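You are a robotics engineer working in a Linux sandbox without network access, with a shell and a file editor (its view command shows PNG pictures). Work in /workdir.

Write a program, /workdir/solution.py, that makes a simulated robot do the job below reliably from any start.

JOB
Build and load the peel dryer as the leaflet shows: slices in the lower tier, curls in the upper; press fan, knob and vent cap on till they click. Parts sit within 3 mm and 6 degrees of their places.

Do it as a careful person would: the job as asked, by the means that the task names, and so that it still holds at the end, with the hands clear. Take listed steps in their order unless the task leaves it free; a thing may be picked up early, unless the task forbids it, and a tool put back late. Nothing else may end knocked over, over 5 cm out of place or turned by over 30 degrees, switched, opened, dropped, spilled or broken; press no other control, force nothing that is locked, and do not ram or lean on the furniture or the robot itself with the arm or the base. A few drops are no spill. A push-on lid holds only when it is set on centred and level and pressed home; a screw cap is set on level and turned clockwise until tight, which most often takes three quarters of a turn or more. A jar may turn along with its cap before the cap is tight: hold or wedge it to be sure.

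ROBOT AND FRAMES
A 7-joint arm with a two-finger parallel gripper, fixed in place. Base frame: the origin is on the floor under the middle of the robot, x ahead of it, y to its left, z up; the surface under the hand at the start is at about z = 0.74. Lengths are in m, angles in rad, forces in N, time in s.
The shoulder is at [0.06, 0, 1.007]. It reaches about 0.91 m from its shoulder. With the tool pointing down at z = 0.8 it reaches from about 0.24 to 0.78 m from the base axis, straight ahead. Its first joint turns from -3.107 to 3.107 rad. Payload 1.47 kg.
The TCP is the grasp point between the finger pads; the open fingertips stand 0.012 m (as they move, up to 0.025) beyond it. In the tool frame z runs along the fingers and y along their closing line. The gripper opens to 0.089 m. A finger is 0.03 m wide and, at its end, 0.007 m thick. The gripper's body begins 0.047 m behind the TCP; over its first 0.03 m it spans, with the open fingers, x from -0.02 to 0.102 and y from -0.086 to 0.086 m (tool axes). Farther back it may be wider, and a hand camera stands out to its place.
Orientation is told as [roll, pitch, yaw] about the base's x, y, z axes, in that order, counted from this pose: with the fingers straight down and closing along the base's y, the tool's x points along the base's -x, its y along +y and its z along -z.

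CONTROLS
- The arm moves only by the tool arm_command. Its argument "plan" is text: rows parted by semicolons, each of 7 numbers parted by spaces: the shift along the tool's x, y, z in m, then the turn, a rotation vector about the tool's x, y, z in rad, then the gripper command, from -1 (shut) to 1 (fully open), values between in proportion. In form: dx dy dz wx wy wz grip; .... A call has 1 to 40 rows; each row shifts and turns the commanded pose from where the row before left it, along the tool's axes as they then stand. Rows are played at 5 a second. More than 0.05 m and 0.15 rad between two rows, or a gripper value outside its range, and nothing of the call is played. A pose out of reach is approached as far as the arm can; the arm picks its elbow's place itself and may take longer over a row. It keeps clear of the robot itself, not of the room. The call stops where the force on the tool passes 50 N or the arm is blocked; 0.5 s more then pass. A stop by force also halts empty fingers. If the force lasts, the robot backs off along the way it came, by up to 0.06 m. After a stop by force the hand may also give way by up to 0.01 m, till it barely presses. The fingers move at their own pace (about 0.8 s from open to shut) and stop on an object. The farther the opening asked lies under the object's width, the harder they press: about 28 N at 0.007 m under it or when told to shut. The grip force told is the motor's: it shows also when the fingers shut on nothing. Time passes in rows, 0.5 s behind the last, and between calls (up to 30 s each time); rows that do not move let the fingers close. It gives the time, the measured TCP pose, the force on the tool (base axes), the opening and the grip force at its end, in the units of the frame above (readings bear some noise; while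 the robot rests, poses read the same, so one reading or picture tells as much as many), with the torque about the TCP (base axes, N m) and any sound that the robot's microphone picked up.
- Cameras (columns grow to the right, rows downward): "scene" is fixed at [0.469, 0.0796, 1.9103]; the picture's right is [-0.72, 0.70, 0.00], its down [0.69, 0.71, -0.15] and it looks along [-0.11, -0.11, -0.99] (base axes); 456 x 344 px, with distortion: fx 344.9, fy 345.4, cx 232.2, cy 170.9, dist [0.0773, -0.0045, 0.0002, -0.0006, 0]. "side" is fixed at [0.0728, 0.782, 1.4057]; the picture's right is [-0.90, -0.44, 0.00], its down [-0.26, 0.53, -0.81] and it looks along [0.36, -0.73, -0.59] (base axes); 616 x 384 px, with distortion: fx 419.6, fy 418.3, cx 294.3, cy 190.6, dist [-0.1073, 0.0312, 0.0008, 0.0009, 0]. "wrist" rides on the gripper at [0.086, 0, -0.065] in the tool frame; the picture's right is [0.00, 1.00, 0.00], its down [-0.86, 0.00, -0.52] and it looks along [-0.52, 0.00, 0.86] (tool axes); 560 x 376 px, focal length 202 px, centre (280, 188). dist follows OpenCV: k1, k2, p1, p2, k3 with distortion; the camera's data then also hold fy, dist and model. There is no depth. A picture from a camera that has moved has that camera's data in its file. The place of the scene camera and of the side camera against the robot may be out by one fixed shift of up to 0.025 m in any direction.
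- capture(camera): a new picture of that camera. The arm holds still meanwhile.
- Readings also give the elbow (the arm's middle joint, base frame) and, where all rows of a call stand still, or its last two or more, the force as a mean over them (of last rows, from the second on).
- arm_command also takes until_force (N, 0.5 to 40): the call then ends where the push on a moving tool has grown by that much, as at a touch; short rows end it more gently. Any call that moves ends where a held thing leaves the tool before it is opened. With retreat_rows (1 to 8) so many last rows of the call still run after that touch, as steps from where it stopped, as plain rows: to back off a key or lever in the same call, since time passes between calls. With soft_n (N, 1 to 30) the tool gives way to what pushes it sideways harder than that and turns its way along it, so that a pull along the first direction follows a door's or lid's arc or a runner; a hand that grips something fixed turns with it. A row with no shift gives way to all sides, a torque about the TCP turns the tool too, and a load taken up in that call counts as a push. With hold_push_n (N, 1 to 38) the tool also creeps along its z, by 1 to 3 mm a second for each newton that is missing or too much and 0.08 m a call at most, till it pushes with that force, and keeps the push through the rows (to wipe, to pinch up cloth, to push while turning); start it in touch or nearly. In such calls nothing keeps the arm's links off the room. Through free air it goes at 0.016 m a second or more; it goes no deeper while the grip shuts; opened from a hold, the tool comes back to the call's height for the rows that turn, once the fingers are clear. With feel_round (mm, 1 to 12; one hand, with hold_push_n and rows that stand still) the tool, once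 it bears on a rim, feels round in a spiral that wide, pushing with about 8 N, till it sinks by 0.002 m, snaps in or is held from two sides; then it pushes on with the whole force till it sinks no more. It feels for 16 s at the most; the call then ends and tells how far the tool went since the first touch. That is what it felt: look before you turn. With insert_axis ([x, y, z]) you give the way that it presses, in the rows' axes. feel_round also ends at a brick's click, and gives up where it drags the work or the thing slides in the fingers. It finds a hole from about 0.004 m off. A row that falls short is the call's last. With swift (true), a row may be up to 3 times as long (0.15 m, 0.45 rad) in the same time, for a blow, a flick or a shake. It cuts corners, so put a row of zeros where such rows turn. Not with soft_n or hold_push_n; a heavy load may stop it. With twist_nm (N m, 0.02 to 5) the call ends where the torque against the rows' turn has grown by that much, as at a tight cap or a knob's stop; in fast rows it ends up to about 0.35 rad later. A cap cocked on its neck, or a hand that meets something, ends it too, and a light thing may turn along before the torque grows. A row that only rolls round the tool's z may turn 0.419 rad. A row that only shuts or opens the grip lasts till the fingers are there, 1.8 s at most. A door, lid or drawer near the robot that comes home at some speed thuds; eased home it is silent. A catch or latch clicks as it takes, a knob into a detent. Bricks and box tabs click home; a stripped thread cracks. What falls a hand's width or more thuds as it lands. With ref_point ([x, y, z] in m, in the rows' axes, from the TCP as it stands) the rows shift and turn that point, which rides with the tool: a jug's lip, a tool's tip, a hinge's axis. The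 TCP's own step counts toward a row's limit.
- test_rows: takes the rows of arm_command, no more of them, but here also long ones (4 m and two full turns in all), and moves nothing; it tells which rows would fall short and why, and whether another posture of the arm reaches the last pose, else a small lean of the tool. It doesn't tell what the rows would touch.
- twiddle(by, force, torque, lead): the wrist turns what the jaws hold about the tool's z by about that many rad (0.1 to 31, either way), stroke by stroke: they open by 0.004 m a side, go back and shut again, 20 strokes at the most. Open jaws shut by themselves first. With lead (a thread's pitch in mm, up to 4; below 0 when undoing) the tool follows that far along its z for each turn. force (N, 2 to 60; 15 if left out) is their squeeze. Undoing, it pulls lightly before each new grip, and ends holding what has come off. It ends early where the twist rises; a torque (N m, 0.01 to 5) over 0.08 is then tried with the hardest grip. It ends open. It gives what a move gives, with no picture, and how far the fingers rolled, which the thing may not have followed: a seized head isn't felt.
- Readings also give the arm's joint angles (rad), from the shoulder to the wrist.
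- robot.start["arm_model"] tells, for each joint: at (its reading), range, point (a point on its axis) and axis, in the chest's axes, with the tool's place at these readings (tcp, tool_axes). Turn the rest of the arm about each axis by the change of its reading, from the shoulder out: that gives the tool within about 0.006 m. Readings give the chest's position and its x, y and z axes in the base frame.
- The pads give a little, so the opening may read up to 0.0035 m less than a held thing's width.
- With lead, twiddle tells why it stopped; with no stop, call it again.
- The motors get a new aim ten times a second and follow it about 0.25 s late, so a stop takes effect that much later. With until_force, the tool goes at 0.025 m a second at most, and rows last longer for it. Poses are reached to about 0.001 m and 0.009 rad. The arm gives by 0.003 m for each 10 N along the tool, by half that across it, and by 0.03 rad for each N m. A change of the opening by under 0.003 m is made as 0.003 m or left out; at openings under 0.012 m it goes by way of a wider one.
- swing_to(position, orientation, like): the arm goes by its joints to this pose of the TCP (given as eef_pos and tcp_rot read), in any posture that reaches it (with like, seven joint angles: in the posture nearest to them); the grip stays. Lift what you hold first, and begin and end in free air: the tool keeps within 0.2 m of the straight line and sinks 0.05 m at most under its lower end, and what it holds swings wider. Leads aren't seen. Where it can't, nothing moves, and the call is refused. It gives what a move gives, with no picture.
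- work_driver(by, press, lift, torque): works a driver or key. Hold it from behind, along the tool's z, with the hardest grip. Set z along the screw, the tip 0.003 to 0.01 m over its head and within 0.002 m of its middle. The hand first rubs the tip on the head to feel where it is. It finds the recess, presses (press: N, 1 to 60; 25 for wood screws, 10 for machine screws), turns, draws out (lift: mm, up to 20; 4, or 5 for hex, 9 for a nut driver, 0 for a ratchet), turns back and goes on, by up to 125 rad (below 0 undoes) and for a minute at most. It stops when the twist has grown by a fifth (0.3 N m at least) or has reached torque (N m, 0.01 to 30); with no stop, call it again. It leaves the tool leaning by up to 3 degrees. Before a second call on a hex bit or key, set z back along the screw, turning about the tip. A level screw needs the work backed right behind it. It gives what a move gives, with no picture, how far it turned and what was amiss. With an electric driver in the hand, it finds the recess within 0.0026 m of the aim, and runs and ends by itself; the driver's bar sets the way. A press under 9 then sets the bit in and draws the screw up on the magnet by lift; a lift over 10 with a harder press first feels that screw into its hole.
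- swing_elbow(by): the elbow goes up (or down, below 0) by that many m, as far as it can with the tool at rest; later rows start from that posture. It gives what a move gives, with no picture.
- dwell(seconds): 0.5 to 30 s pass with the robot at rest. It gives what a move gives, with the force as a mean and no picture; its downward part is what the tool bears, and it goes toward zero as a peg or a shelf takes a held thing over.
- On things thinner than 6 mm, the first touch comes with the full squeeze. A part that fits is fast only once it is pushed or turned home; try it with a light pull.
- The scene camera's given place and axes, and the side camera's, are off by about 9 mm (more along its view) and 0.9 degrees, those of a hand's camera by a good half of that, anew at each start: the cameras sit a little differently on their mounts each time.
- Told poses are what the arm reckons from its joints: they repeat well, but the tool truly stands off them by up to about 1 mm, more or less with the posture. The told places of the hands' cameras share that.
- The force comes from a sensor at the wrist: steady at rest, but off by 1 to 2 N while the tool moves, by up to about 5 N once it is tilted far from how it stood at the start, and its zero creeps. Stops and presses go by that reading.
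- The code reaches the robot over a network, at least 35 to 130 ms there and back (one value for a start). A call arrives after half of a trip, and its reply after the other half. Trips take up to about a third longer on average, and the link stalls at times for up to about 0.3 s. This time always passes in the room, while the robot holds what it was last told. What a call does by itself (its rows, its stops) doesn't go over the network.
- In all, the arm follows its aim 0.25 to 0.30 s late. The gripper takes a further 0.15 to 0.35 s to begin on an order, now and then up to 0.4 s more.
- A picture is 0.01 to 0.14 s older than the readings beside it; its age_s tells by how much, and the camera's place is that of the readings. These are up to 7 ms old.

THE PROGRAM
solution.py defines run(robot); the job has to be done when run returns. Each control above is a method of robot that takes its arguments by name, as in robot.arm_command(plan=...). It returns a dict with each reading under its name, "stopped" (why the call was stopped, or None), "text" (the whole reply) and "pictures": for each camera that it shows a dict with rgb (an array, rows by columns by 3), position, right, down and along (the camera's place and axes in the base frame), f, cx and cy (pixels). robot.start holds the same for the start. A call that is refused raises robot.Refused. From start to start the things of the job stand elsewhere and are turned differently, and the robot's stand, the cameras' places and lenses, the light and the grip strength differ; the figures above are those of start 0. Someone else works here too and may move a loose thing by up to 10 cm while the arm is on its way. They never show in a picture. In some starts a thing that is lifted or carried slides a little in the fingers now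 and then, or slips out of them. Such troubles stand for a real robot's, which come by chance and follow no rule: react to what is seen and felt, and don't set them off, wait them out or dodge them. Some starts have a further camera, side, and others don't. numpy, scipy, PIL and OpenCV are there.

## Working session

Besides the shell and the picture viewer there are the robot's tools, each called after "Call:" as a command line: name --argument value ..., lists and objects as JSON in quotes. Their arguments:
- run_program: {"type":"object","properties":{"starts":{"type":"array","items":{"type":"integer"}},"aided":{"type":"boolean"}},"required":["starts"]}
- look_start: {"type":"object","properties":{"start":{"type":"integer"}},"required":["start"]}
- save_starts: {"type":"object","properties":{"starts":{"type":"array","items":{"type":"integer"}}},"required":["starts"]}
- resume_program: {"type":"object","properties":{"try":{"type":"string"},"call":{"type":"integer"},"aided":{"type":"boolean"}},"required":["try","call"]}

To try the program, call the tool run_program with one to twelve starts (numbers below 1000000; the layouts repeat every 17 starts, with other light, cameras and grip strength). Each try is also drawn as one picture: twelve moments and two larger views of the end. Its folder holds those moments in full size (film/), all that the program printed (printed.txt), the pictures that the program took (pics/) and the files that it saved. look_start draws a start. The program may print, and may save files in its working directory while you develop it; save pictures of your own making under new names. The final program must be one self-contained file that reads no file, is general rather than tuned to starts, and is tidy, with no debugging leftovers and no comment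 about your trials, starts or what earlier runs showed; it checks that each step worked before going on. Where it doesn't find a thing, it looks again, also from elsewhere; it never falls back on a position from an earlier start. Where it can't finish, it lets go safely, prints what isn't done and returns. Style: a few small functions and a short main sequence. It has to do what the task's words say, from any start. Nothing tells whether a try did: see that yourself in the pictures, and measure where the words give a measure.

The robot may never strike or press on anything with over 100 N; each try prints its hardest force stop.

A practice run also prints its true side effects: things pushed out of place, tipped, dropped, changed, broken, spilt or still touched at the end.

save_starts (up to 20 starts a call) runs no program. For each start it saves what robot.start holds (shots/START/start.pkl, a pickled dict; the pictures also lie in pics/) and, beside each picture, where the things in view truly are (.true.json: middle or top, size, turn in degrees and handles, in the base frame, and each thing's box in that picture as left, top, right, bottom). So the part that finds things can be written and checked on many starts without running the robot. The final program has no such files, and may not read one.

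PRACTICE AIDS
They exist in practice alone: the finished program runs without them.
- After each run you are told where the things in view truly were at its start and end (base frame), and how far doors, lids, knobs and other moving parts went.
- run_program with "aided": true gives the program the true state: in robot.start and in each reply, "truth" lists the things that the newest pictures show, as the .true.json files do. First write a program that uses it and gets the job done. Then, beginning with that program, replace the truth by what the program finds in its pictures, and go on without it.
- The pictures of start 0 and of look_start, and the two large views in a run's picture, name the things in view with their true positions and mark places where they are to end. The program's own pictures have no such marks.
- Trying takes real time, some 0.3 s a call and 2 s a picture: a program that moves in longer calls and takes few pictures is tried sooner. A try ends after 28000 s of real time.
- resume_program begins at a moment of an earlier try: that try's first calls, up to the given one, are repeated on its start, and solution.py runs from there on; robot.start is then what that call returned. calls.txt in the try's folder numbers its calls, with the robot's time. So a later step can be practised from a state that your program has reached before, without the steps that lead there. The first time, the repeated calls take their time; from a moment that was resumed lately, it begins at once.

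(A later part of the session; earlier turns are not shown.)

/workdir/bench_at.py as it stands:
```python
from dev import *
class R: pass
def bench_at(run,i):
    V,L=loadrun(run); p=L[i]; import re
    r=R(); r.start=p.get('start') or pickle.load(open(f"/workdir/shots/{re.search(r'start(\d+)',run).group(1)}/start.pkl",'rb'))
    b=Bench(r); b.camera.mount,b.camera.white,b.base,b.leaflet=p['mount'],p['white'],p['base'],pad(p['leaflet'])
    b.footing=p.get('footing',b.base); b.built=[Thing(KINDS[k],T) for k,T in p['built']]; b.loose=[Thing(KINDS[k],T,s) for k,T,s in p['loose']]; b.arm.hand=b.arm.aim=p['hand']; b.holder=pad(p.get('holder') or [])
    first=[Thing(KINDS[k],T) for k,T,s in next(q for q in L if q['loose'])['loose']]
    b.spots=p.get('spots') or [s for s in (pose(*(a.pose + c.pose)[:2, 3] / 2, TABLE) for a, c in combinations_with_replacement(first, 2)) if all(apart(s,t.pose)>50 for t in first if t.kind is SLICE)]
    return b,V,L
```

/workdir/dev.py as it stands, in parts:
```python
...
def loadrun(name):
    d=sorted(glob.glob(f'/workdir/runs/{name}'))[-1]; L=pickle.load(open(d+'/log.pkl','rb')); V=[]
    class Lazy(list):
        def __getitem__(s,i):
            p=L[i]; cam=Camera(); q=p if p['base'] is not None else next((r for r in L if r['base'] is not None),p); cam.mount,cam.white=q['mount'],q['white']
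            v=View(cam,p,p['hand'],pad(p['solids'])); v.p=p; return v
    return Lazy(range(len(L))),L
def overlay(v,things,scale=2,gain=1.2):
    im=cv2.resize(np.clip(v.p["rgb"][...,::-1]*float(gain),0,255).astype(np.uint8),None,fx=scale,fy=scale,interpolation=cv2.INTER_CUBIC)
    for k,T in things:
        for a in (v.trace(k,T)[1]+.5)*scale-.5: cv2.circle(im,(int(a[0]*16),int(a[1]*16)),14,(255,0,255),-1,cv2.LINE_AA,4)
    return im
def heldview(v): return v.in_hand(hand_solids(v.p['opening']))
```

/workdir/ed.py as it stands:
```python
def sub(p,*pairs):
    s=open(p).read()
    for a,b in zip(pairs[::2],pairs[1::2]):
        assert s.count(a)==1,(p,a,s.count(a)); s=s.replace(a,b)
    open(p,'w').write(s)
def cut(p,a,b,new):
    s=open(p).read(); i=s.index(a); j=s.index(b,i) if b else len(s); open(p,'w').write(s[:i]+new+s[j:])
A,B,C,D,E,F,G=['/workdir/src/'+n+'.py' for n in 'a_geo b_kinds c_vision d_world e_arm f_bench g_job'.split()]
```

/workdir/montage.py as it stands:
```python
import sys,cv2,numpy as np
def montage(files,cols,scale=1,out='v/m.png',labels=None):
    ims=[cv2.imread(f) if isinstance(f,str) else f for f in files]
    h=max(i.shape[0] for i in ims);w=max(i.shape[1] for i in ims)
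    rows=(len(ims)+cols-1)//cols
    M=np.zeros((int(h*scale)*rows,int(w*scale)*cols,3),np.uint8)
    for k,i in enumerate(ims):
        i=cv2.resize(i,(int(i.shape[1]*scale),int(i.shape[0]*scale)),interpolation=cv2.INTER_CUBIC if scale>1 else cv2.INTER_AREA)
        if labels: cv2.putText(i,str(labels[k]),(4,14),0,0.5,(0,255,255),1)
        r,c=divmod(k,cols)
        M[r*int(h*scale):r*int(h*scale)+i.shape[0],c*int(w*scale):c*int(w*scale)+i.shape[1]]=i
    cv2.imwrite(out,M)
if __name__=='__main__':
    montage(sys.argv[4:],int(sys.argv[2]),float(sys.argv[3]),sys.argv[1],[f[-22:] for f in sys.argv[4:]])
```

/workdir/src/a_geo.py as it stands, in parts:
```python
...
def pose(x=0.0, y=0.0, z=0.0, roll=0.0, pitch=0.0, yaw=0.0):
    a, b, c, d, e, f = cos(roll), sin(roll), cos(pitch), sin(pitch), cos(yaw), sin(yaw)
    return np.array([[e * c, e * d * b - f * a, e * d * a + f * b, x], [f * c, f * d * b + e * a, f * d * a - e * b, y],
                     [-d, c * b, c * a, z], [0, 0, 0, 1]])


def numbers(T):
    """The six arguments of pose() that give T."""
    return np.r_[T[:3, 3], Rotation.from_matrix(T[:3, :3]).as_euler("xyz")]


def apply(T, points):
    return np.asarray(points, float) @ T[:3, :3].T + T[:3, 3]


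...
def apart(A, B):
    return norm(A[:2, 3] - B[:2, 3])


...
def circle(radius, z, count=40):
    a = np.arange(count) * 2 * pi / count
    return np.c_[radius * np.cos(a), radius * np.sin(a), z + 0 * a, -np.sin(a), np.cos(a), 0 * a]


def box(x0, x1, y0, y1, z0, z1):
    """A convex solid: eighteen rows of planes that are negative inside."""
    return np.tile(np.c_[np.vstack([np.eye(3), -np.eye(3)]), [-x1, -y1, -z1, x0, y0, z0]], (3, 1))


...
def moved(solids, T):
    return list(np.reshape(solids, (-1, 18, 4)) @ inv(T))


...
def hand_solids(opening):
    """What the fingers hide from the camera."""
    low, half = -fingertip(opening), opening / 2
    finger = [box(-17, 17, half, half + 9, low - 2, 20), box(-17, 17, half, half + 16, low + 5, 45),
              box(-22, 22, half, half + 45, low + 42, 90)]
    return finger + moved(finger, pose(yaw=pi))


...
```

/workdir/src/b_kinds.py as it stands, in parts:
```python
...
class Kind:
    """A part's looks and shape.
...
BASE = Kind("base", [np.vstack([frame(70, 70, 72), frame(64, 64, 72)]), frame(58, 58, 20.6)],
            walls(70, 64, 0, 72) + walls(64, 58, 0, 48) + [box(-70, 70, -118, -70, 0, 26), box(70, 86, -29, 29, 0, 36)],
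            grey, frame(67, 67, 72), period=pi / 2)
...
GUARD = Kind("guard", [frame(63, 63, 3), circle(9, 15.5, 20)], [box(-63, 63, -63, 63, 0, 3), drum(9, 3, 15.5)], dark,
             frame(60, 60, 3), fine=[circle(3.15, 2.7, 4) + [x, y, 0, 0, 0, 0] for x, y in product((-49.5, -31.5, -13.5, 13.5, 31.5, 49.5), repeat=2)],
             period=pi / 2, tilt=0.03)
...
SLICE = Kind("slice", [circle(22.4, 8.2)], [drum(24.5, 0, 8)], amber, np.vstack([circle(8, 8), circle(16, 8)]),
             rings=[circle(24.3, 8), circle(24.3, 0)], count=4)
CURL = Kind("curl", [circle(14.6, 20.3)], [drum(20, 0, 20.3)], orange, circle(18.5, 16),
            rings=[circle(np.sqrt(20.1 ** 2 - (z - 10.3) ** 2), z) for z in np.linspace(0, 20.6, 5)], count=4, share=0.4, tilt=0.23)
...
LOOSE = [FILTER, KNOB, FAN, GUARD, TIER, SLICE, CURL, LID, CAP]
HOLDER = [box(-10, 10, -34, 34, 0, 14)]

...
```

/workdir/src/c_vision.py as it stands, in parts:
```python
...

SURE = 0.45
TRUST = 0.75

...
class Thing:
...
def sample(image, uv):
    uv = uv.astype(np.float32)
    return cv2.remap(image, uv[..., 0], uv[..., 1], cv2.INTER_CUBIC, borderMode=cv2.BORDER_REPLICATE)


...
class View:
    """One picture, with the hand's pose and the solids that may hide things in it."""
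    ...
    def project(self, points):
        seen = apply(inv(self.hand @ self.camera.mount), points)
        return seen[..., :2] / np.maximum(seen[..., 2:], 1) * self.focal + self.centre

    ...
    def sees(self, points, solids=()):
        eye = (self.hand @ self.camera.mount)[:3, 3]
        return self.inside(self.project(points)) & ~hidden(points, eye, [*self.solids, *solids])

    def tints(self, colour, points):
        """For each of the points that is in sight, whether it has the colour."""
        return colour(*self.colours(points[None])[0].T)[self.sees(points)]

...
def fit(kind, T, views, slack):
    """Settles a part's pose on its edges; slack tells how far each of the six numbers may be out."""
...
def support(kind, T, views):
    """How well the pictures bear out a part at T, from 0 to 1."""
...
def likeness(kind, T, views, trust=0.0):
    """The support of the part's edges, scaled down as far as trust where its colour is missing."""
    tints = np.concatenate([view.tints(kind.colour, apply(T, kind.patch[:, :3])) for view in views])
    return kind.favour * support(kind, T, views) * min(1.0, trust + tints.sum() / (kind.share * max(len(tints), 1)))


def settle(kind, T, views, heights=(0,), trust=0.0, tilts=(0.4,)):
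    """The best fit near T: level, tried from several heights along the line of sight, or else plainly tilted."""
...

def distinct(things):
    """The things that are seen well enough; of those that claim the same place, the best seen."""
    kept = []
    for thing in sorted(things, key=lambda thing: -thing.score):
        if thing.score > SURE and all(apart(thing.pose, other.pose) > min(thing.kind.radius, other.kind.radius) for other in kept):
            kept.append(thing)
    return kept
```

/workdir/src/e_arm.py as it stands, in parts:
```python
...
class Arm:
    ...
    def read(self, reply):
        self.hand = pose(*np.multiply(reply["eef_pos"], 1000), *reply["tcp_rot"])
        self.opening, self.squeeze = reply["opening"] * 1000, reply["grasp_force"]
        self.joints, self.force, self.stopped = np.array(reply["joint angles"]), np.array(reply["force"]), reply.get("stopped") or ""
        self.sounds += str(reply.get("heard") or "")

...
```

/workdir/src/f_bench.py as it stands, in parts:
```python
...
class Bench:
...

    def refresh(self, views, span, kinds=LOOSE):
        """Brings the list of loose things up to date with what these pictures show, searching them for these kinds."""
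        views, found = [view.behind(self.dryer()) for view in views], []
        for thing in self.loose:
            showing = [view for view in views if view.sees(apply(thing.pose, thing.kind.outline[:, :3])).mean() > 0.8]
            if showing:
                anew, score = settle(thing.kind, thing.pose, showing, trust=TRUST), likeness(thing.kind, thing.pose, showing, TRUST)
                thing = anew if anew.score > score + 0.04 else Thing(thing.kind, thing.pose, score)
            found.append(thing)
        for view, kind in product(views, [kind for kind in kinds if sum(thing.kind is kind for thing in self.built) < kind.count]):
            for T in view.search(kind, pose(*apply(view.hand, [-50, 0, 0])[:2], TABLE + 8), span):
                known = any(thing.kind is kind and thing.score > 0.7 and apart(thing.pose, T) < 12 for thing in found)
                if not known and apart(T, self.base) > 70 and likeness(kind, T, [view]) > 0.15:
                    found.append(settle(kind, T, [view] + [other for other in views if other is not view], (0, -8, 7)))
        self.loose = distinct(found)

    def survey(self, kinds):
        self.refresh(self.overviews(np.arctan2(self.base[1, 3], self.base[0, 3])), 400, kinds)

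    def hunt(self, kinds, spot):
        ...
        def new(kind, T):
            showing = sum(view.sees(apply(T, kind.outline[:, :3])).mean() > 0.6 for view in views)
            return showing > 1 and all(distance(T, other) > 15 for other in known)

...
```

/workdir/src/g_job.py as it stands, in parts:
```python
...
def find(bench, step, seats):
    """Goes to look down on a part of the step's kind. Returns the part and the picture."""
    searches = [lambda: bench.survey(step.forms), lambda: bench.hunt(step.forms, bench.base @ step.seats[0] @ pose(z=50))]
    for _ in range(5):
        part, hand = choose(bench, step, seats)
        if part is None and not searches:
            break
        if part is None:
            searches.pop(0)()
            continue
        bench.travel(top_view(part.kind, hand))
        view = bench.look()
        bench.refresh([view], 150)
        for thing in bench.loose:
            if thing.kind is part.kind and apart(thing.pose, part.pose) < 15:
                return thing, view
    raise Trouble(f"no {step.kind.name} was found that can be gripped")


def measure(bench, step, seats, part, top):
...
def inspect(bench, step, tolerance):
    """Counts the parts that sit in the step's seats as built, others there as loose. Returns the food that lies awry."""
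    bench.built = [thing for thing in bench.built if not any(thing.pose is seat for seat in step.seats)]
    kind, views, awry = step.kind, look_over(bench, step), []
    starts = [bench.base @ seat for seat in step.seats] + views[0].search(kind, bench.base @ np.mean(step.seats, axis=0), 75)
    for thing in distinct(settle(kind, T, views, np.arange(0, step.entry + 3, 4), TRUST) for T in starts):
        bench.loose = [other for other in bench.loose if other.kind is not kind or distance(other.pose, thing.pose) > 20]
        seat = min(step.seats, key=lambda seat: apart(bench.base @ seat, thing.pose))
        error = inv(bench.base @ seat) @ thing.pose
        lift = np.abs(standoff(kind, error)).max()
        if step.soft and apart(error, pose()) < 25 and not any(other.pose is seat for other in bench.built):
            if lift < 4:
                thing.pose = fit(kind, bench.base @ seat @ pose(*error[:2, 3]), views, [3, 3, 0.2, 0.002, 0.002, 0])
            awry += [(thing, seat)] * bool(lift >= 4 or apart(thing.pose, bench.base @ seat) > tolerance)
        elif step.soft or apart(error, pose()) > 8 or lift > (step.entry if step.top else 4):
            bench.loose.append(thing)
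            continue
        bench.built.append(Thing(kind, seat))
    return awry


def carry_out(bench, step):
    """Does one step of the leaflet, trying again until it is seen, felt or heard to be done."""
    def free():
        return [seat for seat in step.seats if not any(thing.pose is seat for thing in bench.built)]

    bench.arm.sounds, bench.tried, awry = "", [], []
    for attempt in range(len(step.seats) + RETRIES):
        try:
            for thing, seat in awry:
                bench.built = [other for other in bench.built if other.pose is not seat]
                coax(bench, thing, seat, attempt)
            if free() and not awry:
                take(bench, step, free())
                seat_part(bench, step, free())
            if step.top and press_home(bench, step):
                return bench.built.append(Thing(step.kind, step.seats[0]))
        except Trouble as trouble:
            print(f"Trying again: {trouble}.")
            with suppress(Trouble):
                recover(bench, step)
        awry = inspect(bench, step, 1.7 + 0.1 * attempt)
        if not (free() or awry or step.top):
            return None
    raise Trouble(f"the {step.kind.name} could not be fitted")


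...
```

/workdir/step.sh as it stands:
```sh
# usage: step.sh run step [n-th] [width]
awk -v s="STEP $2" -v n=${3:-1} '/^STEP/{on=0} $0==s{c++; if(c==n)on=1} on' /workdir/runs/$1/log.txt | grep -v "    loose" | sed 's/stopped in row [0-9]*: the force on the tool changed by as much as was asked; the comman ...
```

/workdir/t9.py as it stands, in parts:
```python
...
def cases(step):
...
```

```bash
cd /workdir && cat > t10.py <<'E'
exec(open('t9.py').read().split("if __name__")[0])
C=list(cases('slice'))
def K(edges,rings=()): return Kind('s',edges,SLICE.solids,amber,SLICE.patch,rings=rings)
R=[circle(24.3,8),circle(24.3,0)]
for name,kind in [('20.2+rings',K([circle(20.2,8.2)],R)),('20.2+rings24',K([circle(20.2,8.2)],[circle(24,8),circle(24,0)])),('20.2',K([circle(20.2,8.2)])),('20.6',K([circle(20.6,8.2)])),('24+20.2',K([circle(24,8.2),circle(20.2,8.2)])),('24+20.6',K([circle(24,8.2),circle(20.6,8.2)])),('24.4',K([circle(24.4,8.2)])),('24.4+20.4',K([circle(24.4,8.2),circle(20.4,8.2)]))]:
        E=[];S=[];Tl=[];Z=[]
        for h,V,seat,true,tilt in C:
            T=fit(kind,seat,V,[3,3,.2,.002,.002,0]); E.append(T[:2,3]-true); S.append(support(kind,T,V))
            F=fit(kind,T,V,[3,3,3,.1,.1,0]); Tl.append(np.degrees(np.arccos(min(1,F[2,2])))); Z.append(F[2,3]-seat[2,3])
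        E=np.array(E); n=norm(E,axis=1); print(name,'mean',E.mean(0).round(2),'rms',np.sqrt((n**2).mean()).round(2),'p95,max',np.percentile(n,[95,100]).round(1),'sup',np.percentile(S,[0,50]).round(2),'tilt',np.percentile(Tl,[50,95,100]).round(1),'z',np.percentile(Z,[0,50,100]).round(1),flush=True)
# radial profile
rs=np.arange(16,28,.5); P=[]
for h,V,seat,true,tilt in C[::5]:
    T=fit(kind,seat,V,[3,3,.2,.002,.002,0]); v=V[1]
    P.append([sample(v.light,v.project(apply(T,circle(r,8.2)[:,:3]))[None])[0][v.sees(apply(T,circle(r,8.2)[:,:3]))].mean(0) for r in rs])
print(np.c_[rs,np.nanmean(P,0)].round(2).T)
C=list(cases('curl')); E=[];Tl=[]
for h,V,seat,true,tilt in C:
    T=fit(CURL,seat,V,[3,3,.2,.002,.002,0]); E.append(T[:2,3]-true); Tl.append(tilt)
E=np.array(E); n=norm(E,axis=1); print('curl',len(C),E.mean(0).round(2),np.sqrt((n**2).mean()).round(2),np.percentile(n,[95,100]).round(1),max(Tl))
E
time python t10.py
```

```text
20.2+rings mean [0.47 0.24] rms 0.91 p95,max [1.9 2.2] sup [0.61 0.76] tilt [0.9 3.3 8.5] z [-4.8 -1.   0.3]
20.2+rings24 mean [0.43 0.23] rms 0.86 p95,max [1.6 2.1] sup [0.62 0.76] tilt [0.9 3.6 9.3] z [-4.8 -0.7  0.5]
20.2 mean [0.56 0.17] rms 1.35 p95,max [3.5 5.3] sup [0.34 0.59] tilt [ 1.4  7.2 11.3] z [-2.2 -0.3  5.5]
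20.6 mean [0.44 0.14] rms 1.55 p95,max [3.7 5.1] sup [0.31 0.51] tilt [ 4.8  8.9 10.6] z [-2.4  1.2  7. ]
24+20.2 mean [0.38 0.17] rms 0.83 p95,max [1.5 1.8] sup [0.64 0.78] tilt [1.1 7.6 9.3] z [-5.1 -0.8  0.5]
24+20.6 mean [0.35 0.17] rms 0.88 p95,max [1.7 2.3] sup [0.6  0.73] tilt [1.9 3.3 8.4] z [-2.7 -1.   1.9]
24.4 mean [0.19 0.14] rms 0.87 p95,max [1.8 2.5] sup [0.67 0.93] tilt [ 2.5  9.4 10.9] z [-4.6 -1.5 -0.5]
24.4+20.4 mean [0.31 0.18] rms 0.87 p95,max [1.9 2.3] sup [0.62 0.75] tilt [2.1 3.4 7.6] z [-2.6 -1.3  0.7]
[[16.   16.5  17.   17.5  18.   18.5  19.   19.5  20.   20.5  21.   21.5  22.   22.5  23.   23.5  24.   24.5  25.   25.5  26.   26.5  27.   27.5 ]
 [ 0.29  0.28  0.28  0.28  0.27  0.26  0.26  0.26  0.28  0.3   0.32  0.32  0.3   0.27  0.24  0.2   0.15  0.09  0.04  0.02  0.01  0.01  0.01  0.01]
 [ 0.15  0.15  0.14  0.14  0.14  0.14  0.14  0.15  0.17  0.2   0.22  0.22  0.19  0.15  0.12  0.09  0.07  0.04  0.02  0.01  0.01  0.01  0.01  0.01]
 [ 0.03  0.03  0.03  0.03  0.03  0.03  0.04  0.05  0.06  0.08  0.1   0.1   0.08  0.06  0.04  0.03  0.02  0.01  0.    0.    0.    0.    0.    0.  ]]
curl 254 [0.26 0.02] 0.84 [1.4 2.1] 0
real	1m1.511s
user	0m58.506s
sys	0m2.607s
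```

```bash
cd /workdir && cat > t11.py <<'E'
from dev import *
import gc
def K(edges,rings=()): return Kind('s',edges,SLICE.solids,amber,SLICE.patch,rings=rings)
R=[circle(24,8),circle(24,0)]
M={'cur':SLICE,'20.2+r24':K([circle(20.2,8.2)],R),'r24':K([],R),'r24.3':K([],[circle(24.3,8),circle(24.3,0)]),'20.2+22.4':K([circle(20.2,8.2),circle(22.4,8.2)],R)}
res={k:dict(pick=[],hand=[],sp=[],sh=[],tilt=[]) for k in M}
for d in sorted(glob.glob('runs/030_*')):
    V,L=loadrun(d[5:])
    def true(p,T): return min((np.multiply(t['centre'],1000) for t in p['truth'] if t['name']=='mandarin slice' and 'centre' in t),key=lambda c:norm(c-T[:3,3]))
    for i,p in enumerate(L):
        if not(p['held'] and p['held'][0]=='slice'): continue
        if not L[i-1]['held']:
            views=[V[i-2],V[i-1]]; T0=min((T for k,T,s in L[i-1]['loose'] if k=='slice'),key=lambda T:apart(T,L[i-1]['hand'])); c=true(L[i-1],T0)
            for k,m in M.items():
                t=settle(m,T0,views,(0,-4,4),TRUST,(.35,.7)); res[k]['pick'].append((c-apply(t.pose,[0,0,4]))@L[i-1]['hand'][:3,:3]); res[k]['sp'].append(t.score); res[k]['tilt'].append(t.pose[2,2]<.999)
        v=heldview(V[i]); was=p['held'][1]; c=true(p,p['hand']@was)
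        for k,m in M.items():
            T=fit(m,was,[v],[2,2,.1,.002,.002,0]); res[k]['hand'].append(apply(inv(p['hand']),c)-apply(T,[0,0,4])); res[k]['sh'].append(support(m,T,[v]))
    del V,L; gc.collect()
for k,r in res.items():
    for n in('pick','hand'):
        E=np.array(r[n]); print(k,n,len(E),'mean',E.mean(0).round(2),'sd',E.std(0).round(2),'max',np.abs(E).max(0).round(1),'sup',np.percentile(r['sp' if n=='pick' else 'sh'],[0,50]).round(2),sum(r['tilt']))
E
time python t11.py
```

```text
cur pick 48 mean [ 0.11  0.13 -0.33] sd [0.6  0.53 0.38] max [2.  1.6 1.3] sup [0.78 0.93] 0
cur hand 96 mean [-0.1   0.   -0.28] sd [0.63 0.63 0.55] max [2.  1.5 1.8] sup [0.63 0.79] 0
20.2+r24 pick 48 mean [ 0.22  0.17 -0.51] sd [0.5  0.55 0.56] max [1.4 1.5 1.7] sup [0.76 0.84] 0
20.2+r24 hand 96 mean [-0.08 -0.01 -0.28] sd [0.68 0.55 0.54] max [2.2 1.4 1.8] sup [0.52 0.67] 0
r24 pick 48 mean [ 0.18  0.2  -0.19] sd [0.6  0.66 1.18] max [1.6 1.6 2.1] sup [0.84 0.9 ] 0
r24 hand 96 mean [ 0.08 -0.08 -0.29] sd [0.58 0.6  0.54] max [1.7 1.7 1.8] sup [0.49 0.75] 0
r24.3 pick 48 mean [-0.14  0.15  0.31] sd [0.55 0.54 0.96] max [1.4 1.6 2.3] sup [0.82 0.9 ] 0
r24.3 hand 96 mean [-0.08 -0.11 -0.28] sd [0.59 0.68 0.54] max [1.6 1.8 1.8] sup [0.39 0.72] 0
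20.2+22.4 pick 48 mean [ 0.19  0.17 -0.56] sd [0.53 0.53 0.37] max [1.4 1.6 1.4] sup [0.8  0.88] 0
20.2+22.4 hand 96 mean [-0.11  0.03 -0.28] sd [0.65 0.58 0.54] max [2.  1.3 1.8] sup [0.6  0.74] 0
real	0m58.025s
user	0m57.011s
sys	0m0.484s
```

```bash
cd /workdir && cat > x.py <<'E'
from ed import *
sub(B,'''HOLDER =''','''SEATED = {SLICE: Kind("slice in the tier's shade", [circle(24, 8.2)], SLICE.solids, amber, SLICE.patch), CURL: CURL}
HOLDER =''')
sub(G,'''            if lift < 4:
                thing.pose = fit(kind, bench.base @ seat @ pose(*error[:2, 3]), views, [3, 3, 0.2, 0.002, 0.002, 0])
''','''            level = fit(SEATED[kind], bench.base @ seat @ pose(*error[:2, 3]), views, [3, 3, 0.2, 0.002, 0.002, 0])
            if likeness(kind, level, views, TRUST) > thing.score - 0.12:
                thing.pose, lift = level, 0
''','1.7 + 0.1 * attempt','1.6 + 0.12 * attempt')
E
python x.py; cat > t12.py <<'E'
exec(open('t9.py').read().split("if __name__")[0])
import sys
for step,kind in (('slice',SLICE),('curl',CURL)):
    D=[];E=[]
    for h,V,seat,true,tilt in list(cases(step))[::2]:
        th=settle(kind,seat,V,np.arange(0,12,4),TRUST); e=inv(seat)@th.pose
        level=fit(SEATED[kind],seat@pose(*e[:2,3]),V,[3,3,.2,.002,.002,0])
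        D.append(th.score-likeness(kind,level,V,TRUST)); E.append(norm(level[:2,3]-true))
    print(step,np.percentile(D,[50,90,99,100]).round(3),np.sqrt(np.mean(np.square(E))).round(2),np.percentile(E,[95,100]).round(1))
E
time python t12.py; sh step.sh 030_start113 knob 1 200 | grep -vE "^      (move|grip|drift)"
```

```text
slice [-0.     0.029  0.077  0.079] 0.84 [1.5 1.7]
curl [0.016 0.03  0.04  0.052] 0.85 [1.4 2.1]
STEP knob
  take call 94
    grip plan [0.7,-1.3,33.4,-0.0,-20.0,-60.0] part [710.9,-420.5,741.4,0.0,-0.0,0.0] cpu 1.1
    pic 14 call 97 t 190.7 [709.3,-417.9,932.7,0.1,-20.2,-60.1]
    grip plan [0.7,-1.3,33.4,-0.0,-20.0,-60.0] part [710.6,-421.8,741.4,-0.0,-0.0,0.0] cpu 0.7
    pic 15 call 101 t 196.5 [703.8,-409.7,817.3,0.0,-20.1,-60.1]
    pic 16 call 104 t 203.9 [678.3,-400.6,900.5,-15.0,-8.4,27.8]
    pic 17 call 107 t 208.6 [678.2,-400.9,900.9,-0.1,17.1,147.2]
    pic 18 call 110 t 213.2 [678.6,-400.8,900.5,15.0,-8.6,-93.8]
    hunt [710.5,-421.7,776.7] [('knob',[757.8,-392.6,741.2,0.0,0.0,-0.0],0.74)] TRUE []
   !! take the knob is not where it seemed
  recover call 110
  let_go call 110
    pic 19 call 116 t 237.9 [359.1,-10.6,917.3,0.0,11.4,87.4]
    pic 20 call 119 t 240.4 [355.3,-95.6,887.7,0.0,11.5,87.4]
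    track base [-0.6,0.2,0.2,0.1,0.0,0.2] 0.77
  inspect 0 built; awry [] loose [] true []
  take call 119
    grip plan [-0.8,0.0,33.9,-0.0,-27.0,0.0] part [757.8,-392.6,741.2,0.0,0.0,-0.0] cpu 1.4
    pic 21 call 122 t 246.1 [733.5,-392.7,931.3,0.0,-27.1,0.1]
    grip plan [-0.8,0.0,33.9,-0.0,-27.0,0.0] part [757.8,-392.6,741.2,0.0,0.0,-0.0] cpu 1.6
    pic 22 call 126 t 252.2 [736.5,-392.7,815.7,0.0,-27.1,0.1]
    grip plan [-0.8,0.0,33.9,0.0,-27.0,-0.0] part [758.2,-392.6,741.7,-0.0,-0.0,-0.0] cpu 1.7
  seat_part call 130
   !! seat_part the knob has to be set down and gripped anew
  recover call 130
    rest [529.2,-313.6,795.4,0.0,-27.0,180.0] part tilt 0
       TOUCH [0.3,-0.1,0.5] [0.02,0.03,0.0]
  let_go call 135
    pic 23 call 141 t 297.4 [528.0,-313.1,889.2,-0.1,0.0,26.1]
    pic 24 call 144 t 301.9 [528.3,-312.9,889.4,0.3,0.0,146.3]
    pic 25 call 147 t 306.3 [528.0,-312.8,889.3,0.0,0.0,-93.4]
    hunt [528.3,-312.8,759.1] [('knob',[528.7,-313.5,748.6,0.0,-0.0,-0.0],0.81)] TRUE []
    pic 26 call 150 t 316.1 [359.4,-10.2,917.4,-0.0,11.6,87.6]
    pic 27 call 153 t 318.5 [355.3,-95.2,887.4,-0.0,11.6,87.6]
    track base [0.0,0.2,0.0,-0.0,0.0,0.0] 0.79
  inspect 0 built; awry [] loose [] true []
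  take call 153
    grip plan [0.0,0.0,29.8,0.0,-0.0,150.0] part [528.7,-313.5,748.6,0.0,-0.0,-0.0] cpu 0.1
    pic 28 call 156 t 322.7 [485.2,-288.4,928.8,0.1,0.2,150.1]
    grip plan [0.0,0.0,29.8,0.0,-0.0,150.0] part [528.7,-313.5,748.6,0.0,-0.0,-0.0] cpu 0.1
    pic 29 call 160 t 328.5 [528.1,-313.1,824.0,0.1,0.1,150.1]
    grip plan [0.0,0.0,29.8,0.0,0.0,150.0] part [528.6,-313.7,749.1,-0.0,-0.0,-0.0] cpu 0.1
  seat_part call 164
    pic 30 call 168 t 345.7 [326.4,-61.0,857.9,0.0,-0.1,-177.3]
    held [0.0,0.0,-0.0] [0.1,0.2,-0.0] 0.43 open 27.6 26.8 true 
    track base [0.3,-0.2,-0.3,-0.1,-0.1,-0.0] 0.78
    pic 31 call 171 t 349.7 [356.7,-59.9,820.6,0.0,0.2,-177.4]
    held [0.0,-0.0,0.0] [-0.0,-0.0,-0.0] 0.44 open 27.6 27.3 true 
    track base [0.3,0.1,0.2,0.0,0.0,-0.1] 0.8
       TOUCH [0.1,0.1,0.1] [0.0,0.01,0.0]
    lower 0 True [0.5,-0.3,0.3,-0.0,-0.2,0.0]
  let_go call 175
  press_home call 178
       TOUCH [0.2,0.4,0.2] [-0.04,0.02,0.0]
      heard snap stopped None [-6.2,0.4,24.0] [-0.01,0.26,0.01]
  pressed True snap max 24.0
real	0m51.475s
user	0m49.566s
sys	0m1.663s
```

```bash
cd /workdir && sh step.sh 030_start113 curl 1 170 | grep -vE "^      (move|grip|drift|TOUCH| TOUCH)|held|track|pic" | head -60; grep -n "    loose" runs/030_start113/log.txt | cut -c1-700 | sed -n '1p;$p'; echo; sh step.sh 030_start116 knob 1 170 | grep -vE "^      (move|grip|drift)|pic|track" 
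```

```text
STEP curl
  take call 605
    grip plan [0.0,-7.0,30.4,0.0,0.0,90.0] part [426.7,-146.9,741.4,0.0,-0.0,-0.0] cpu 1.7
    grip plan [-0.0,-7.0,30.4,-0.0,-0.0,90.0] part [423.9,-152.5,740.4,-0.0,0.0,-0.0] cpu 0.9
    grip plan [0.0,-7.0,30.4,0.0,0.0,90.0] part [424.0,-153.7,748.2,-0.0,-0.0,-0.0] cpu 0.6
  seat_part call 618
    lower 0 True [0.0,0.8,2.8,-0.1,0.2,-0.1]
  let_go call 627
  inspect 1 built; awry [] loose [] true [[0.6,0.6,-0.3]]
  take call 636
    grip plan [-5.2,12.1,27.2,15.1,15.4,137.2] part [418.0,-340.9,747.7,21.4,0.6,4.1] cpu 1.0
    grip plan [-5.0,4.9,30.4,-0.0,-0.0,135.0] part [419.2,-345.8,747.3,-0.0,0.0,4.1] cpu 0.9
    grip plan [-4.9,4.9,30.4,0.0,0.0,135.0] part [419.2,-346.0,747.9,-0.0,-0.0,4.1] cpu 0.8
  seat_part call 648
    lower 0 True [-0.4,-0.4,3.7,0.2,0.2,0.2]
  let_go call 657
  inspect 2 built; awry [] loose [] true [[-0.9,-0.4,-0.7],[1.9,0.6,-0.1]]
  take call 666
    grip plan [-5.0,5.0,30.4,0.0,0.0,135.0] part [444.2,-424.4,740.2,0.0,0.0,0.0] cpu 0.8
    grip plan [-5.0,5.0,30.4,0.0,0.0,135.0] part [444.2,-424.4,740.2,0.0,0.0,0.0] cpu 0.7
    grip plan [-4.9,4.9,30.4,0.0,0.0,135.0] part [444.5,-423.3,748.9,-0.0,-0.0,0.0] cpu 0.5
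  seat_part call 678
    lower 0 True [-0.9,0.3,3.8,0.1,-0.0,-0.0]
  let_go call 688
  inspect 3 built; awry [] loose [] true [[-1.6,-0.4,-0.5],[-1.2,1.4,-0.4],[0.5,-0.1,-0.1]]
  take call 697
    hunt [483.5,-47.1,896.8] [] TRUE [([419.0,13.0,857.0],0),([485.0,-48.0,857.0],0),([481.0,13.0,857.0],0)]
   !! take no curl was found that can be gripped
  recover call 721
  let_go call 721
  inspect 3 built; awry [] loose [] true [[-1.3,-0.4,-0.7],[-0.9,1.5,-0.6],[0.8,-0.0,-0.2]]
  take call 730
    grip plan [1.6,-7.1,30.3,17.1,8.2,47.2] part [237.7,-246.2,747.8,-6.0,-17.9,7.9] cpu 0.7
    grip plan [2.6,-3.3,31.2,11.0,15.0,60.3] part [238.3,-244.8,746.7,7.5,-17.0,0.5] cpu 0.5
    grip plan [-5.2,-1.4,36.7,0.0,30.0,15.0] part [239.2,-246.3,746.4,-2.6,-24.6,1.9] cpu 1.7
    grip plan [-5.2,-1.4,36.7,-0.0,30.0,15.0] part [239.2,-246.2,746.4,-1.9,-23.8,1.8] cpu 1.0
  seat_part call 760
    lower 0 True [-0.2,0.9,2.5,0.0,0.1,0.0]
  let_go call 772
  inspect 4 built; awry [] loose [] true [[-1.1,-0.3,-0.8],[-0.9,0.9,-0.8],[-0.7,1.6,-0.8],[1.0,0.0,-0.4]]
11:    loose [('tier', 490, 178, 748, 0, 0.89), ('slice', 315, -346, 753, 0, 0.89), ('slice', 314, -266, 753, 0, 0.88), ('slice', 315, -427, 753, 0, 0.88), ('fan', 535, -196, 748, 0, 0.8), ('knob', 711, -421, 741, 0, 0.72), ('tier', 314, 343, 747, 0, 0.71), ('slice', 315, -186, 753, 0, 0.7), ('curl', 445, -423, 748, 0, 0.68), ('curl', 420, -346, 748, 0, 0.68), ('lid', 517, 375, 748, 0, 0.67), ('curl', 424, -153, 748, 0, 0.64), ('cap', 685, -292, 740, 0, 0.63), ('guard', 321, 173, 747, 0, 0.63), ('filter', 520, -430, 748, 0, 0.61), ('curl', 241, -245, 744, 29, 0.46)]
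746:    loose [('cap', 683, -293, 740, 0, 0.67)]

STEP knob
  take call 87
    grip plan [-10.3,-2.8,32.4,-0.0,50.0,-165.0] part [810.0,395.5,740.4,-0.0,0.0,0.0] cpu 1.3
    grip plan [-10.3,-2.8,32.4,-0.0,50.0,-165.0] part [810.0,395.5,740.4,-0.0,0.0,0.0] cpu 1.3
    grip plan [-10.3,-2.8,32.4,0.0,50.0,-165.0] part [810.6,395.6,740.8,0.0,0.0,0.0] cpu 1.3
  seat_part call 100
      heard thud stopped stopped in row 14: the held thing left the tool; the commanded pose is now the measured one [-0.1,0.4,-0.5] [-0.02,-0.06,-0.04]
   !! seat_part the part slipped out of the fingers
  recover call 104
  let_go call 104
    hunt [710.7,411.2,863.9] [('fallen knob',[697.1,457.3,739.5,0.0,-0.0,0.0],0.98)] TRUE []
  inspect 0 built; awry [] loose [] true []
  take call 122
    grip plan [0.0,-15.7,28.9,-0.0,62.0,-90.0] part [697.1,457.3,739.5,0.0,-0.0,0.0] cpu 1.6
    grip plan [0.0,-15.7,28.9,-0.0,62.0,-90.0] part [696.8,457.7,740.0,0.0,-0.0,0.0] cpu 1.3
    grip plan [0.0,-15.7,28.9,-0.0,62.0,-90.0] part [697.0,456.9,740.7,0.0,-0.0,0.0] cpu 1.4
  seat_part call 133
   !! seat_part the knob has to be set down and gripped anew
  recover call 133
    rest [672.8,122.1,790.3,0.0,-30.4,120.0] part tilt 88
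       TOUCH [-1.1,0.3,0.2] [0.03,-0.15,-0.08]
  let_go call 140
    hunt [666.8,132.4,774.3] [('fallen knob2',[656.8,138.0,748.6,0.0,0.0,121.5],0.74)] TRUE []
  inspect 0 built; awry [] loose [] true []
  take call 158
    grip plan [19.2,0.0,30.3,-0.0,56.0,-0.0] part [656.8,138.0,748.6,0.0,0.0,121.5] cpu 0.8
    grip plan [19.2,0.0,30.3,-0.0,56.0,-0.0] part [656.8,138.0,748.6,0.0,0.0,121.5] cpu 0.9
    grip plan [19.2,0.0,30.3,-0.0,56.0,-0.0] part [656.7,137.7,748.8,-0.0,0.0,121.1] cpu 0.9
  seat_part call 171
   !! seat_part the knob has to be set down and gripped anew
  recover call 171
    rest [640.5,107.7,790.3,0.2,-30.5,149.7] part tilt 3
       TOUCH [-1.7,0.0,0.5] [0.03,-0.15,-0.05]
  let_go call 177
    hunt [627.1,115.2,761.0] [('knob',[626.6,115.3,747.6,0.0,0.0,0.0],0.83)] TRUE []
  inspect 0 built; awry [] loose [] true []
  take call 195
    grip plan [-0.0,0.0,29.8,0.0,0.0,-150.0] part [626.6,115.3,747.6,0.0,0.0,0.0] cpu 0.1
    grip plan [-0.0,0.0,29.8,0.0,0.0,-150.0] part [626.6,115.3,747.6,0.0,0.0,0.0] cpu 0.1
    grip plan [0.0,0.0,29.8,0.0,0.0,-150.0] part [626.6,115.6,748.1,-0.0,-0.0,0.0] cpu 0.1
  seat_part call 206
    held [-0.0,-0.0,-0.0] [0.1,-0.1,0.0] 0.57 open 28.1 23.2 true 
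    held [-0.0,0.0,-0.0] [0.0,0.0,-0.0] 0.53 open 28.1 23.2 true 
       TOUCH [-1.4,0.4,0.7] [-0.03,-0.23,0.0]
    lower 0 True [0.2,0.3,0.4,0.3,0.0,-0.1]
  let_go call 217
  press_home call 220
       TOUCH [-1.3,0.5,0.4] [-0.06,-0.19,-0.01]
      heard snap stopped None [-6.0,-4.5,24.5] [-0.27,0.01,-0.02]
  pressed True thudsnap max 24.5
```

```bash
cd /workdir && cat > x.py <<'E'
import glob,re,ast
for d in sorted(glob.glob('runs/029_*')+glob.glob('runs/030_*')):
    l=next(l for l in open(d+'/log.txt') if l.startswith('    loose'))
    T=ast.literal_eval(l.strip()[6:])
    from collections import Counter
    c=Counter(t[0] for t in T); want=dict(filter=1,knob=1,fan=1,guard=1,tier=2,slice=4,curl=4,lid=1,cap=1)
    print(d[5:],{k:c[k]-want[k] for k in want if c[k]!=want[k]},[(t[0],t[4],t[5]) for t in T if t[5]<.6])
E
python x.py; sh step.sh 030_start106 tier 1 170 | grep -vE "^      (move|grip|drift)|pic|track|held" | head -20;  sh step.sh 030_start106 tier 2 170 | grep -vE "^      (move|grip|drift)|pic|track|held" | head; grep -B3 -A8 "slipped out" runs/030_start118/log.txt runs/030_start111/log.txt | grep -E "hunt|heard|STEP" | cut -c1-330
```

```text
029_start100 {} []
029_start101 {} []
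029_start102 {} []
029_start103 {} []
029_start104 {} []
029_start105 {} [('curl', 0, 0.53)]
029_start106 {} []
029_start107 {} []
029_start108 {} []
029_start109 {} [('curl', 0, 0.51)]
029_start110 {} [('filter', 0, 0.57)]
029_start111 {'curl': -2} []
030_start103 {} []
030_start104 {} []
030_start106 {} []
030_start110 {} []
030_start111 {'curl': -2} []
030_start112 {} [('curl', 28, 0.59), ('filter', 0, 0.58)]
030_start113 {} [('curl', 29, 0.46)]
030_start114 {'guard': 1} [('curl', 0, 0.57), ('curl', 26, 0.57)]
030_start115 {} []
030_start116 {} []
030_start117 {} []
030_start118 {} [('slice', 0, 0.57), ('curl', 27, 0.49)]
STEP tier
  take call 217
    grip plan [-0.0,0.0,42.5,0.0,-0.1,-90.0] part [344.1,487.7,747.9,0.1,0.0,-44.9] cpu 0.1
    grip plan [-0.0,0.0,42.5,0.0,-0.1,-90.0] part [344.1,487.7,747.9,0.1,0.0,-44.9] cpu 0.1
    hunt [343.9,488.0,782.8] [('tier',[293.0,425.5,748.2,0.0,0.0,-44.3],0.91)] TRUE [([294.0,425.0,768.0],0)]
   !! take the tier is not where it seemed
  recover call 233
  let_go call 233
  inspect 0 built; awry [] loose [] true []
  take call 242
    grip plan [-0.0,0.0,42.5,0.0,-0.0,-90.0] part [293.0,425.5,748.2,0.0,0.0,-44.3] cpu 0.1
    grip plan [-0.0,0.0,42.5,0.0,-0.0,-90.0] part [293.0,425.5,748.2,0.0,0.0,-44.3] cpu 0.1
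    grip plan [0.0,-0.0,42.5,0.0,0.0,-90.0] part [293.4,425.2,748.3,0.0,-0.0,-44.3] cpu 0.1
  seat_part call 253
       TOUCH [0.2,0.1,0.5] [-0.08,-0.04,0.01]
    lower 0 True [0.2,-0.7,0.3,-0.2,0.2,-0.1]
  let_go call 270
  inspect 1 built; awry [] loose [] true [[1.0,-0.1,0.2]]
STEP tier
  take call 430
    grip plan [-0.0,-0.0,42.5,0.0,0.0,-90.0] part [56.6,544.1,747.4,-0.0,0.0,41.3] cpu 0.1
    grip plan [-0.0,-0.0,42.5,0.0,0.0,-90.0] part [56.6,544.1,747.4,-0.0,0.0,41.3] cpu 0.1
    grip plan [-0.0,0.0,42.5,0.0,0.0,-90.0] part [57.0,544.0,748.3,0.0,-0.0,41.4] cpu 0.1
  seat_part call 441
       TOUCH [0.3,-0.1,0.2] [-0.04,0.02,0.0]
    lower 0 True [0.3,0.8,0.3,0.4,0.3,0.0]
  let_go call 459
  inspect 2 built; awry [] loose [] true [[0.2,0.3,-0.1]]
runs/030_start118/log.txt-      heard None stopped stopped in row 5: the held thing left the tool; the commanded pose is now the measured one [-0.1, -0.3, -0.4] [0.03, -0.03, 0.01]
runs/030_start118/log.txt-    hunt [371.8, 278.1, 795.9] [('tier', [379.1, 296.0, 747.7, 0.1, -0.0, -6.3], 0.85)] TRUE [([379.0, 296.0, 768.0], 0)]
runs/030_start111/log.txt-      heard None stopped stopped in row 4: the held thing left the tool; the commanded pose is now the measured one [-0.4, 0.6, 0.3] [-0.08, -0.07, 0.0]
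runs/030_start111/log.txt-    hunt [521.3, -73.9, 827.4] [('slice', [522.3, -83.0, 747.0, 0.0, 0.0, -0.0], 0.94)] TRUE [([522.0, -83.0, 752.0], 0)]
```

```bash
cd /workdir && grep -m1 "    loose" runs/030_start114/log.txt | grep -o "('guard[^)]*)"; cat > x.py <<'E'
from bench_at import *
ims=[]
for run,pts in(('030_start111',[(286,-83),(297,-183)]),):
    V,L=loadrun(run)
    for i in range(6):
        v=V[i]; ims.append(overlay(v,[(CURL,pose(*p,748)) for p in pts],1)); print(i,numbers(v.hand).round(1),[ (round(likeness(CURL,pose(*p,748),[v]),2),v.sees(np.array([[*p,768.]]))) for p in pts])
V,L=loadrun('030_start114'); p=next(q for q in L if q['loose'])
for i in (2,3,4): ims.append(overlay(V[i],[(GUARD,T) for k,T,s in p['loose'] if k=='guard'],1))
montage(ims,3,.9,'v/m.png',list(range(9)))
E
python x.py
```

```text
('guard', 364, 86, 748, 0, 0.77)
('guard', 758, -161, 740, 0, 0.63)
0 [ 429.8  -11.7 1129.9    0.     0.3    3.1] [(np.float64(0.59), array([ True])), (np.float64(0.51), array([ True]))]
1 [ 395.7 -191.8 1059.9   -0.    -0.     2.7] [(np.float64(0.46), array([ True])), (np.float64(0.57), array([ True]))]
2 [ 583.  -210.4 1059.6    0.     0.6    2.8] [(np.float64(0.0), array([False])), (np.float64(0.0), array([ True]))]
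3 [ 537.2   57.  1060.2   -0.     0.6   -3. ] [(np.float64(0.0), array([ True])), (np.float64(0.0), array([False]))]
4 [ 525.3  328.9 1060.     0.     0.6   -2.6] [(np.float64(0.0), array([False])), (np.float64(0.0), array([False]))]
5 [ 346.5  271.2 1059.7   -0.     0.    -2.5] [(np.float64(0.0), array([False])), (np.float64(0.0), array([False]))]
```

View /workdir/v/m.png

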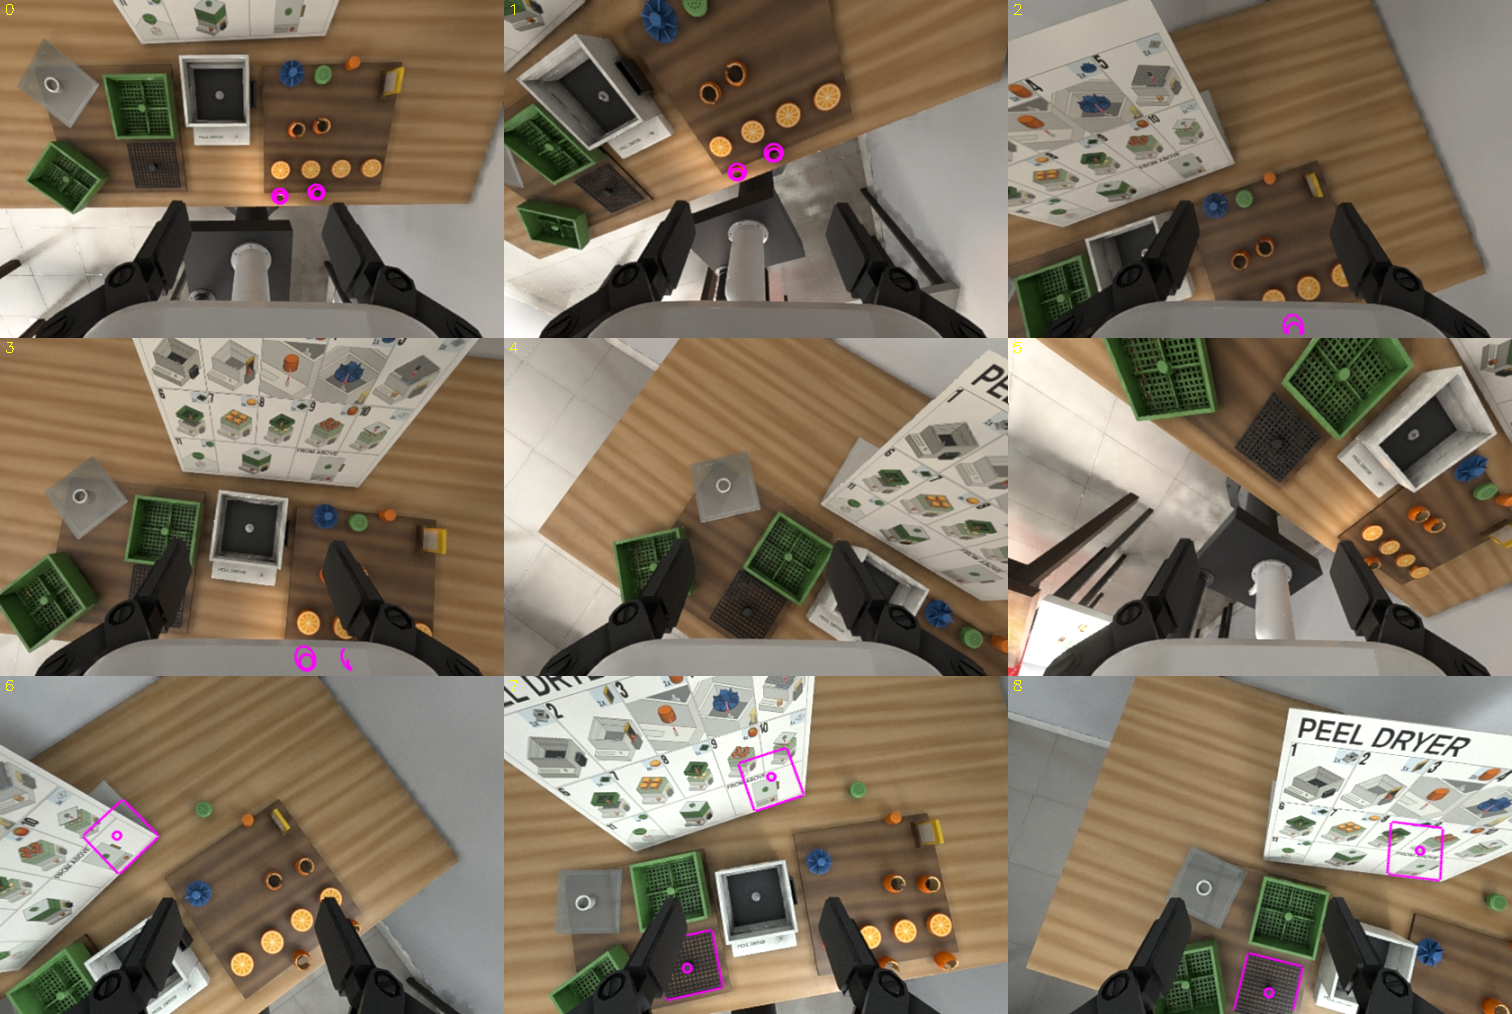

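```bash
cd /workdir && cat > x.py <<'E'
from ed import *
sub(A,'''    """What the fingers hide from the camera."""''','''    """What hides things from the camera: the fingers and the gripper's body."""''',
'return finger + moved(finger, pose(yaw=pi))','return finger + moved(finger, pose(yaw=pi)) + [box(-48, 22, -86, 86, 47, 60)]')
sub(C,'''SURE = 0.45
''','''FAINT = 0.3
SURE = 0.45
''','''def distinct(things):''','''def distinct(things, least=SURE):''','thing.score > SURE and all','thing.score > least and all',
'''    def tints(self''','''    def shows(self, kind, T):
        """What share of the part's outline is in sight."""
        return self.sees(apply(T, kind.outline[:, :3])).mean()

    def tints(self''')
sub(F,'''    def refresh(self, views, span, kinds=LOOSE):''','''    def refresh(self, views, span, kinds=LOOSE, least=SURE):''',
'view.sees(apply(thing.pose, thing.kind.outline[:, :3])).mean() > 0.8','view.shows(thing.kind, thing.pose) > 0.8',
'''                if not known and apart(T, self.base) > 70 and likeness(kind, T, [view]) > 0.15:
                    found.append(settle(kind, T, [view] + [other for other in views if other is not view], (0, -8, 7)))
        self.loose = distinct(found)
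''','''                if not known and apart(T, self.base) > 70 and view.shows(kind, T) > 0.5 and likeness(kind, T, [view]) > 0.15:
                    thing = settle(kind, T, [view] + [other for other in views if other is not view], (0, -8, 7))
                    found += [thing] * bool(thing.score > least)
        self.loose = distinct(found, FAINT)
''','400, kinds)','400, kinds, FAINT)','view.sees(apply(T, kind.outline[:, :3])).mean() > 0.6','view.shows(kind, T) > 0.6')
sub(G,'''    for _ in range(5):
        part, hand = choose''','''    for _ in range(8):
        part, hand = choose''','''        for thing in bench.loose:
            if thing.kind is part.kind and apart(thing.pose, part.pose) < 15:
                return thing, view
''','''        for thing in bench.loose:
            if thing.kind is part.kind and apart(thing.pose, part.pose) < 15:
                if thing.score > SURE:
                    return thing, view
                bench.loose.remove(thing)
''')
E
python x.py; cat > t13.py <<'E'
from bench_at import *
import gc,sys
from collections import Counter
for d in sorted(glob.glob('runs/'+sys.argv[1])):
    V,L=loadrun(d[5:]); i=next(i for i,p in enumerate(L) if p['loose']); p=L[i]; del V,L; gc.collect()
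    b,V,L=bench_at(d[5:],i); b.loose=[]; b.built=[Thing(BASE,np.eye(4))]
    views=[View(b.camera,q,q['hand'],moved(hand_solids(q['opening']),q['hand'])+b.leaflet) for q in L[:i] if q['hand'][2,3]>1040]
    t=time.time(); b.refresh(views,400,LOOSE,FAINT)
    c=Counter(t.kind.name for t in b.loose); want=dict(filter=1,knob=1,fan=1,guard=1,tier=2,slice=4,curl=4,lid=1,cap=1)
    print(d[5:],{k:c[k]-want[k] for k in want if c[k]!=want[k]},[(t.kind.name,round(float(t.score),2)) for t in b.loose if t.score<.6],round(time.time()-t),flush=True)
    del b,V,L,views; gc.collect()
E
time python t13.py '030_*'
```

```text
030_start103 {'guard': 1} [('guard', 0.32)] 43
030_start104 {'guard': 1, 'cap': 2} [('guard', 0.33), ('cap', 0.32), ('cap', 0.31)] 39
030_start106 {'guard': 1, 'cap': 1} [('guard', 0.34), ('cap', 0.31)] 40
030_start110 {'guard': 1, 'slice': 2, 'cap': 2} [('cap', 0.36), ('guard', 0.36), ('slice', 0.33), ('slice', 0.33), ('cap', 0.31)] 47
030_start111 {'knob': 1, 'guard': 1, 'cap': 1} [('curl', 0.59), ('cap', 0.39), ('guard', 0.32), ('knob', 0.31)] 41
030_start112 {'guard': 1} [('filter', 0.58), ('guard', 0.33)] 41
030_start113 {} [('curl', 0.6)] 40
030_start114 {'guard': 1} [('filter', 0.6), ('curl', 0.57), ('curl', 0.57), ('guard', 0.33)] 37
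030_start115 {'cap': 1} [('filter', 0.6), ('curl', 0.6), ('cap', 0.35)] 44
030_start116 {'cap': 1} [('cap', 0.32)] 41
030_start117 {} [] 39
030_start118 {'guard': 1, 'slice': 1} [('slice', 0.5), ('slice', 0.34), ('guard', 0.31)] 49
real	8m24.259s
user	8m21.024s
sys	0m3.077s
```

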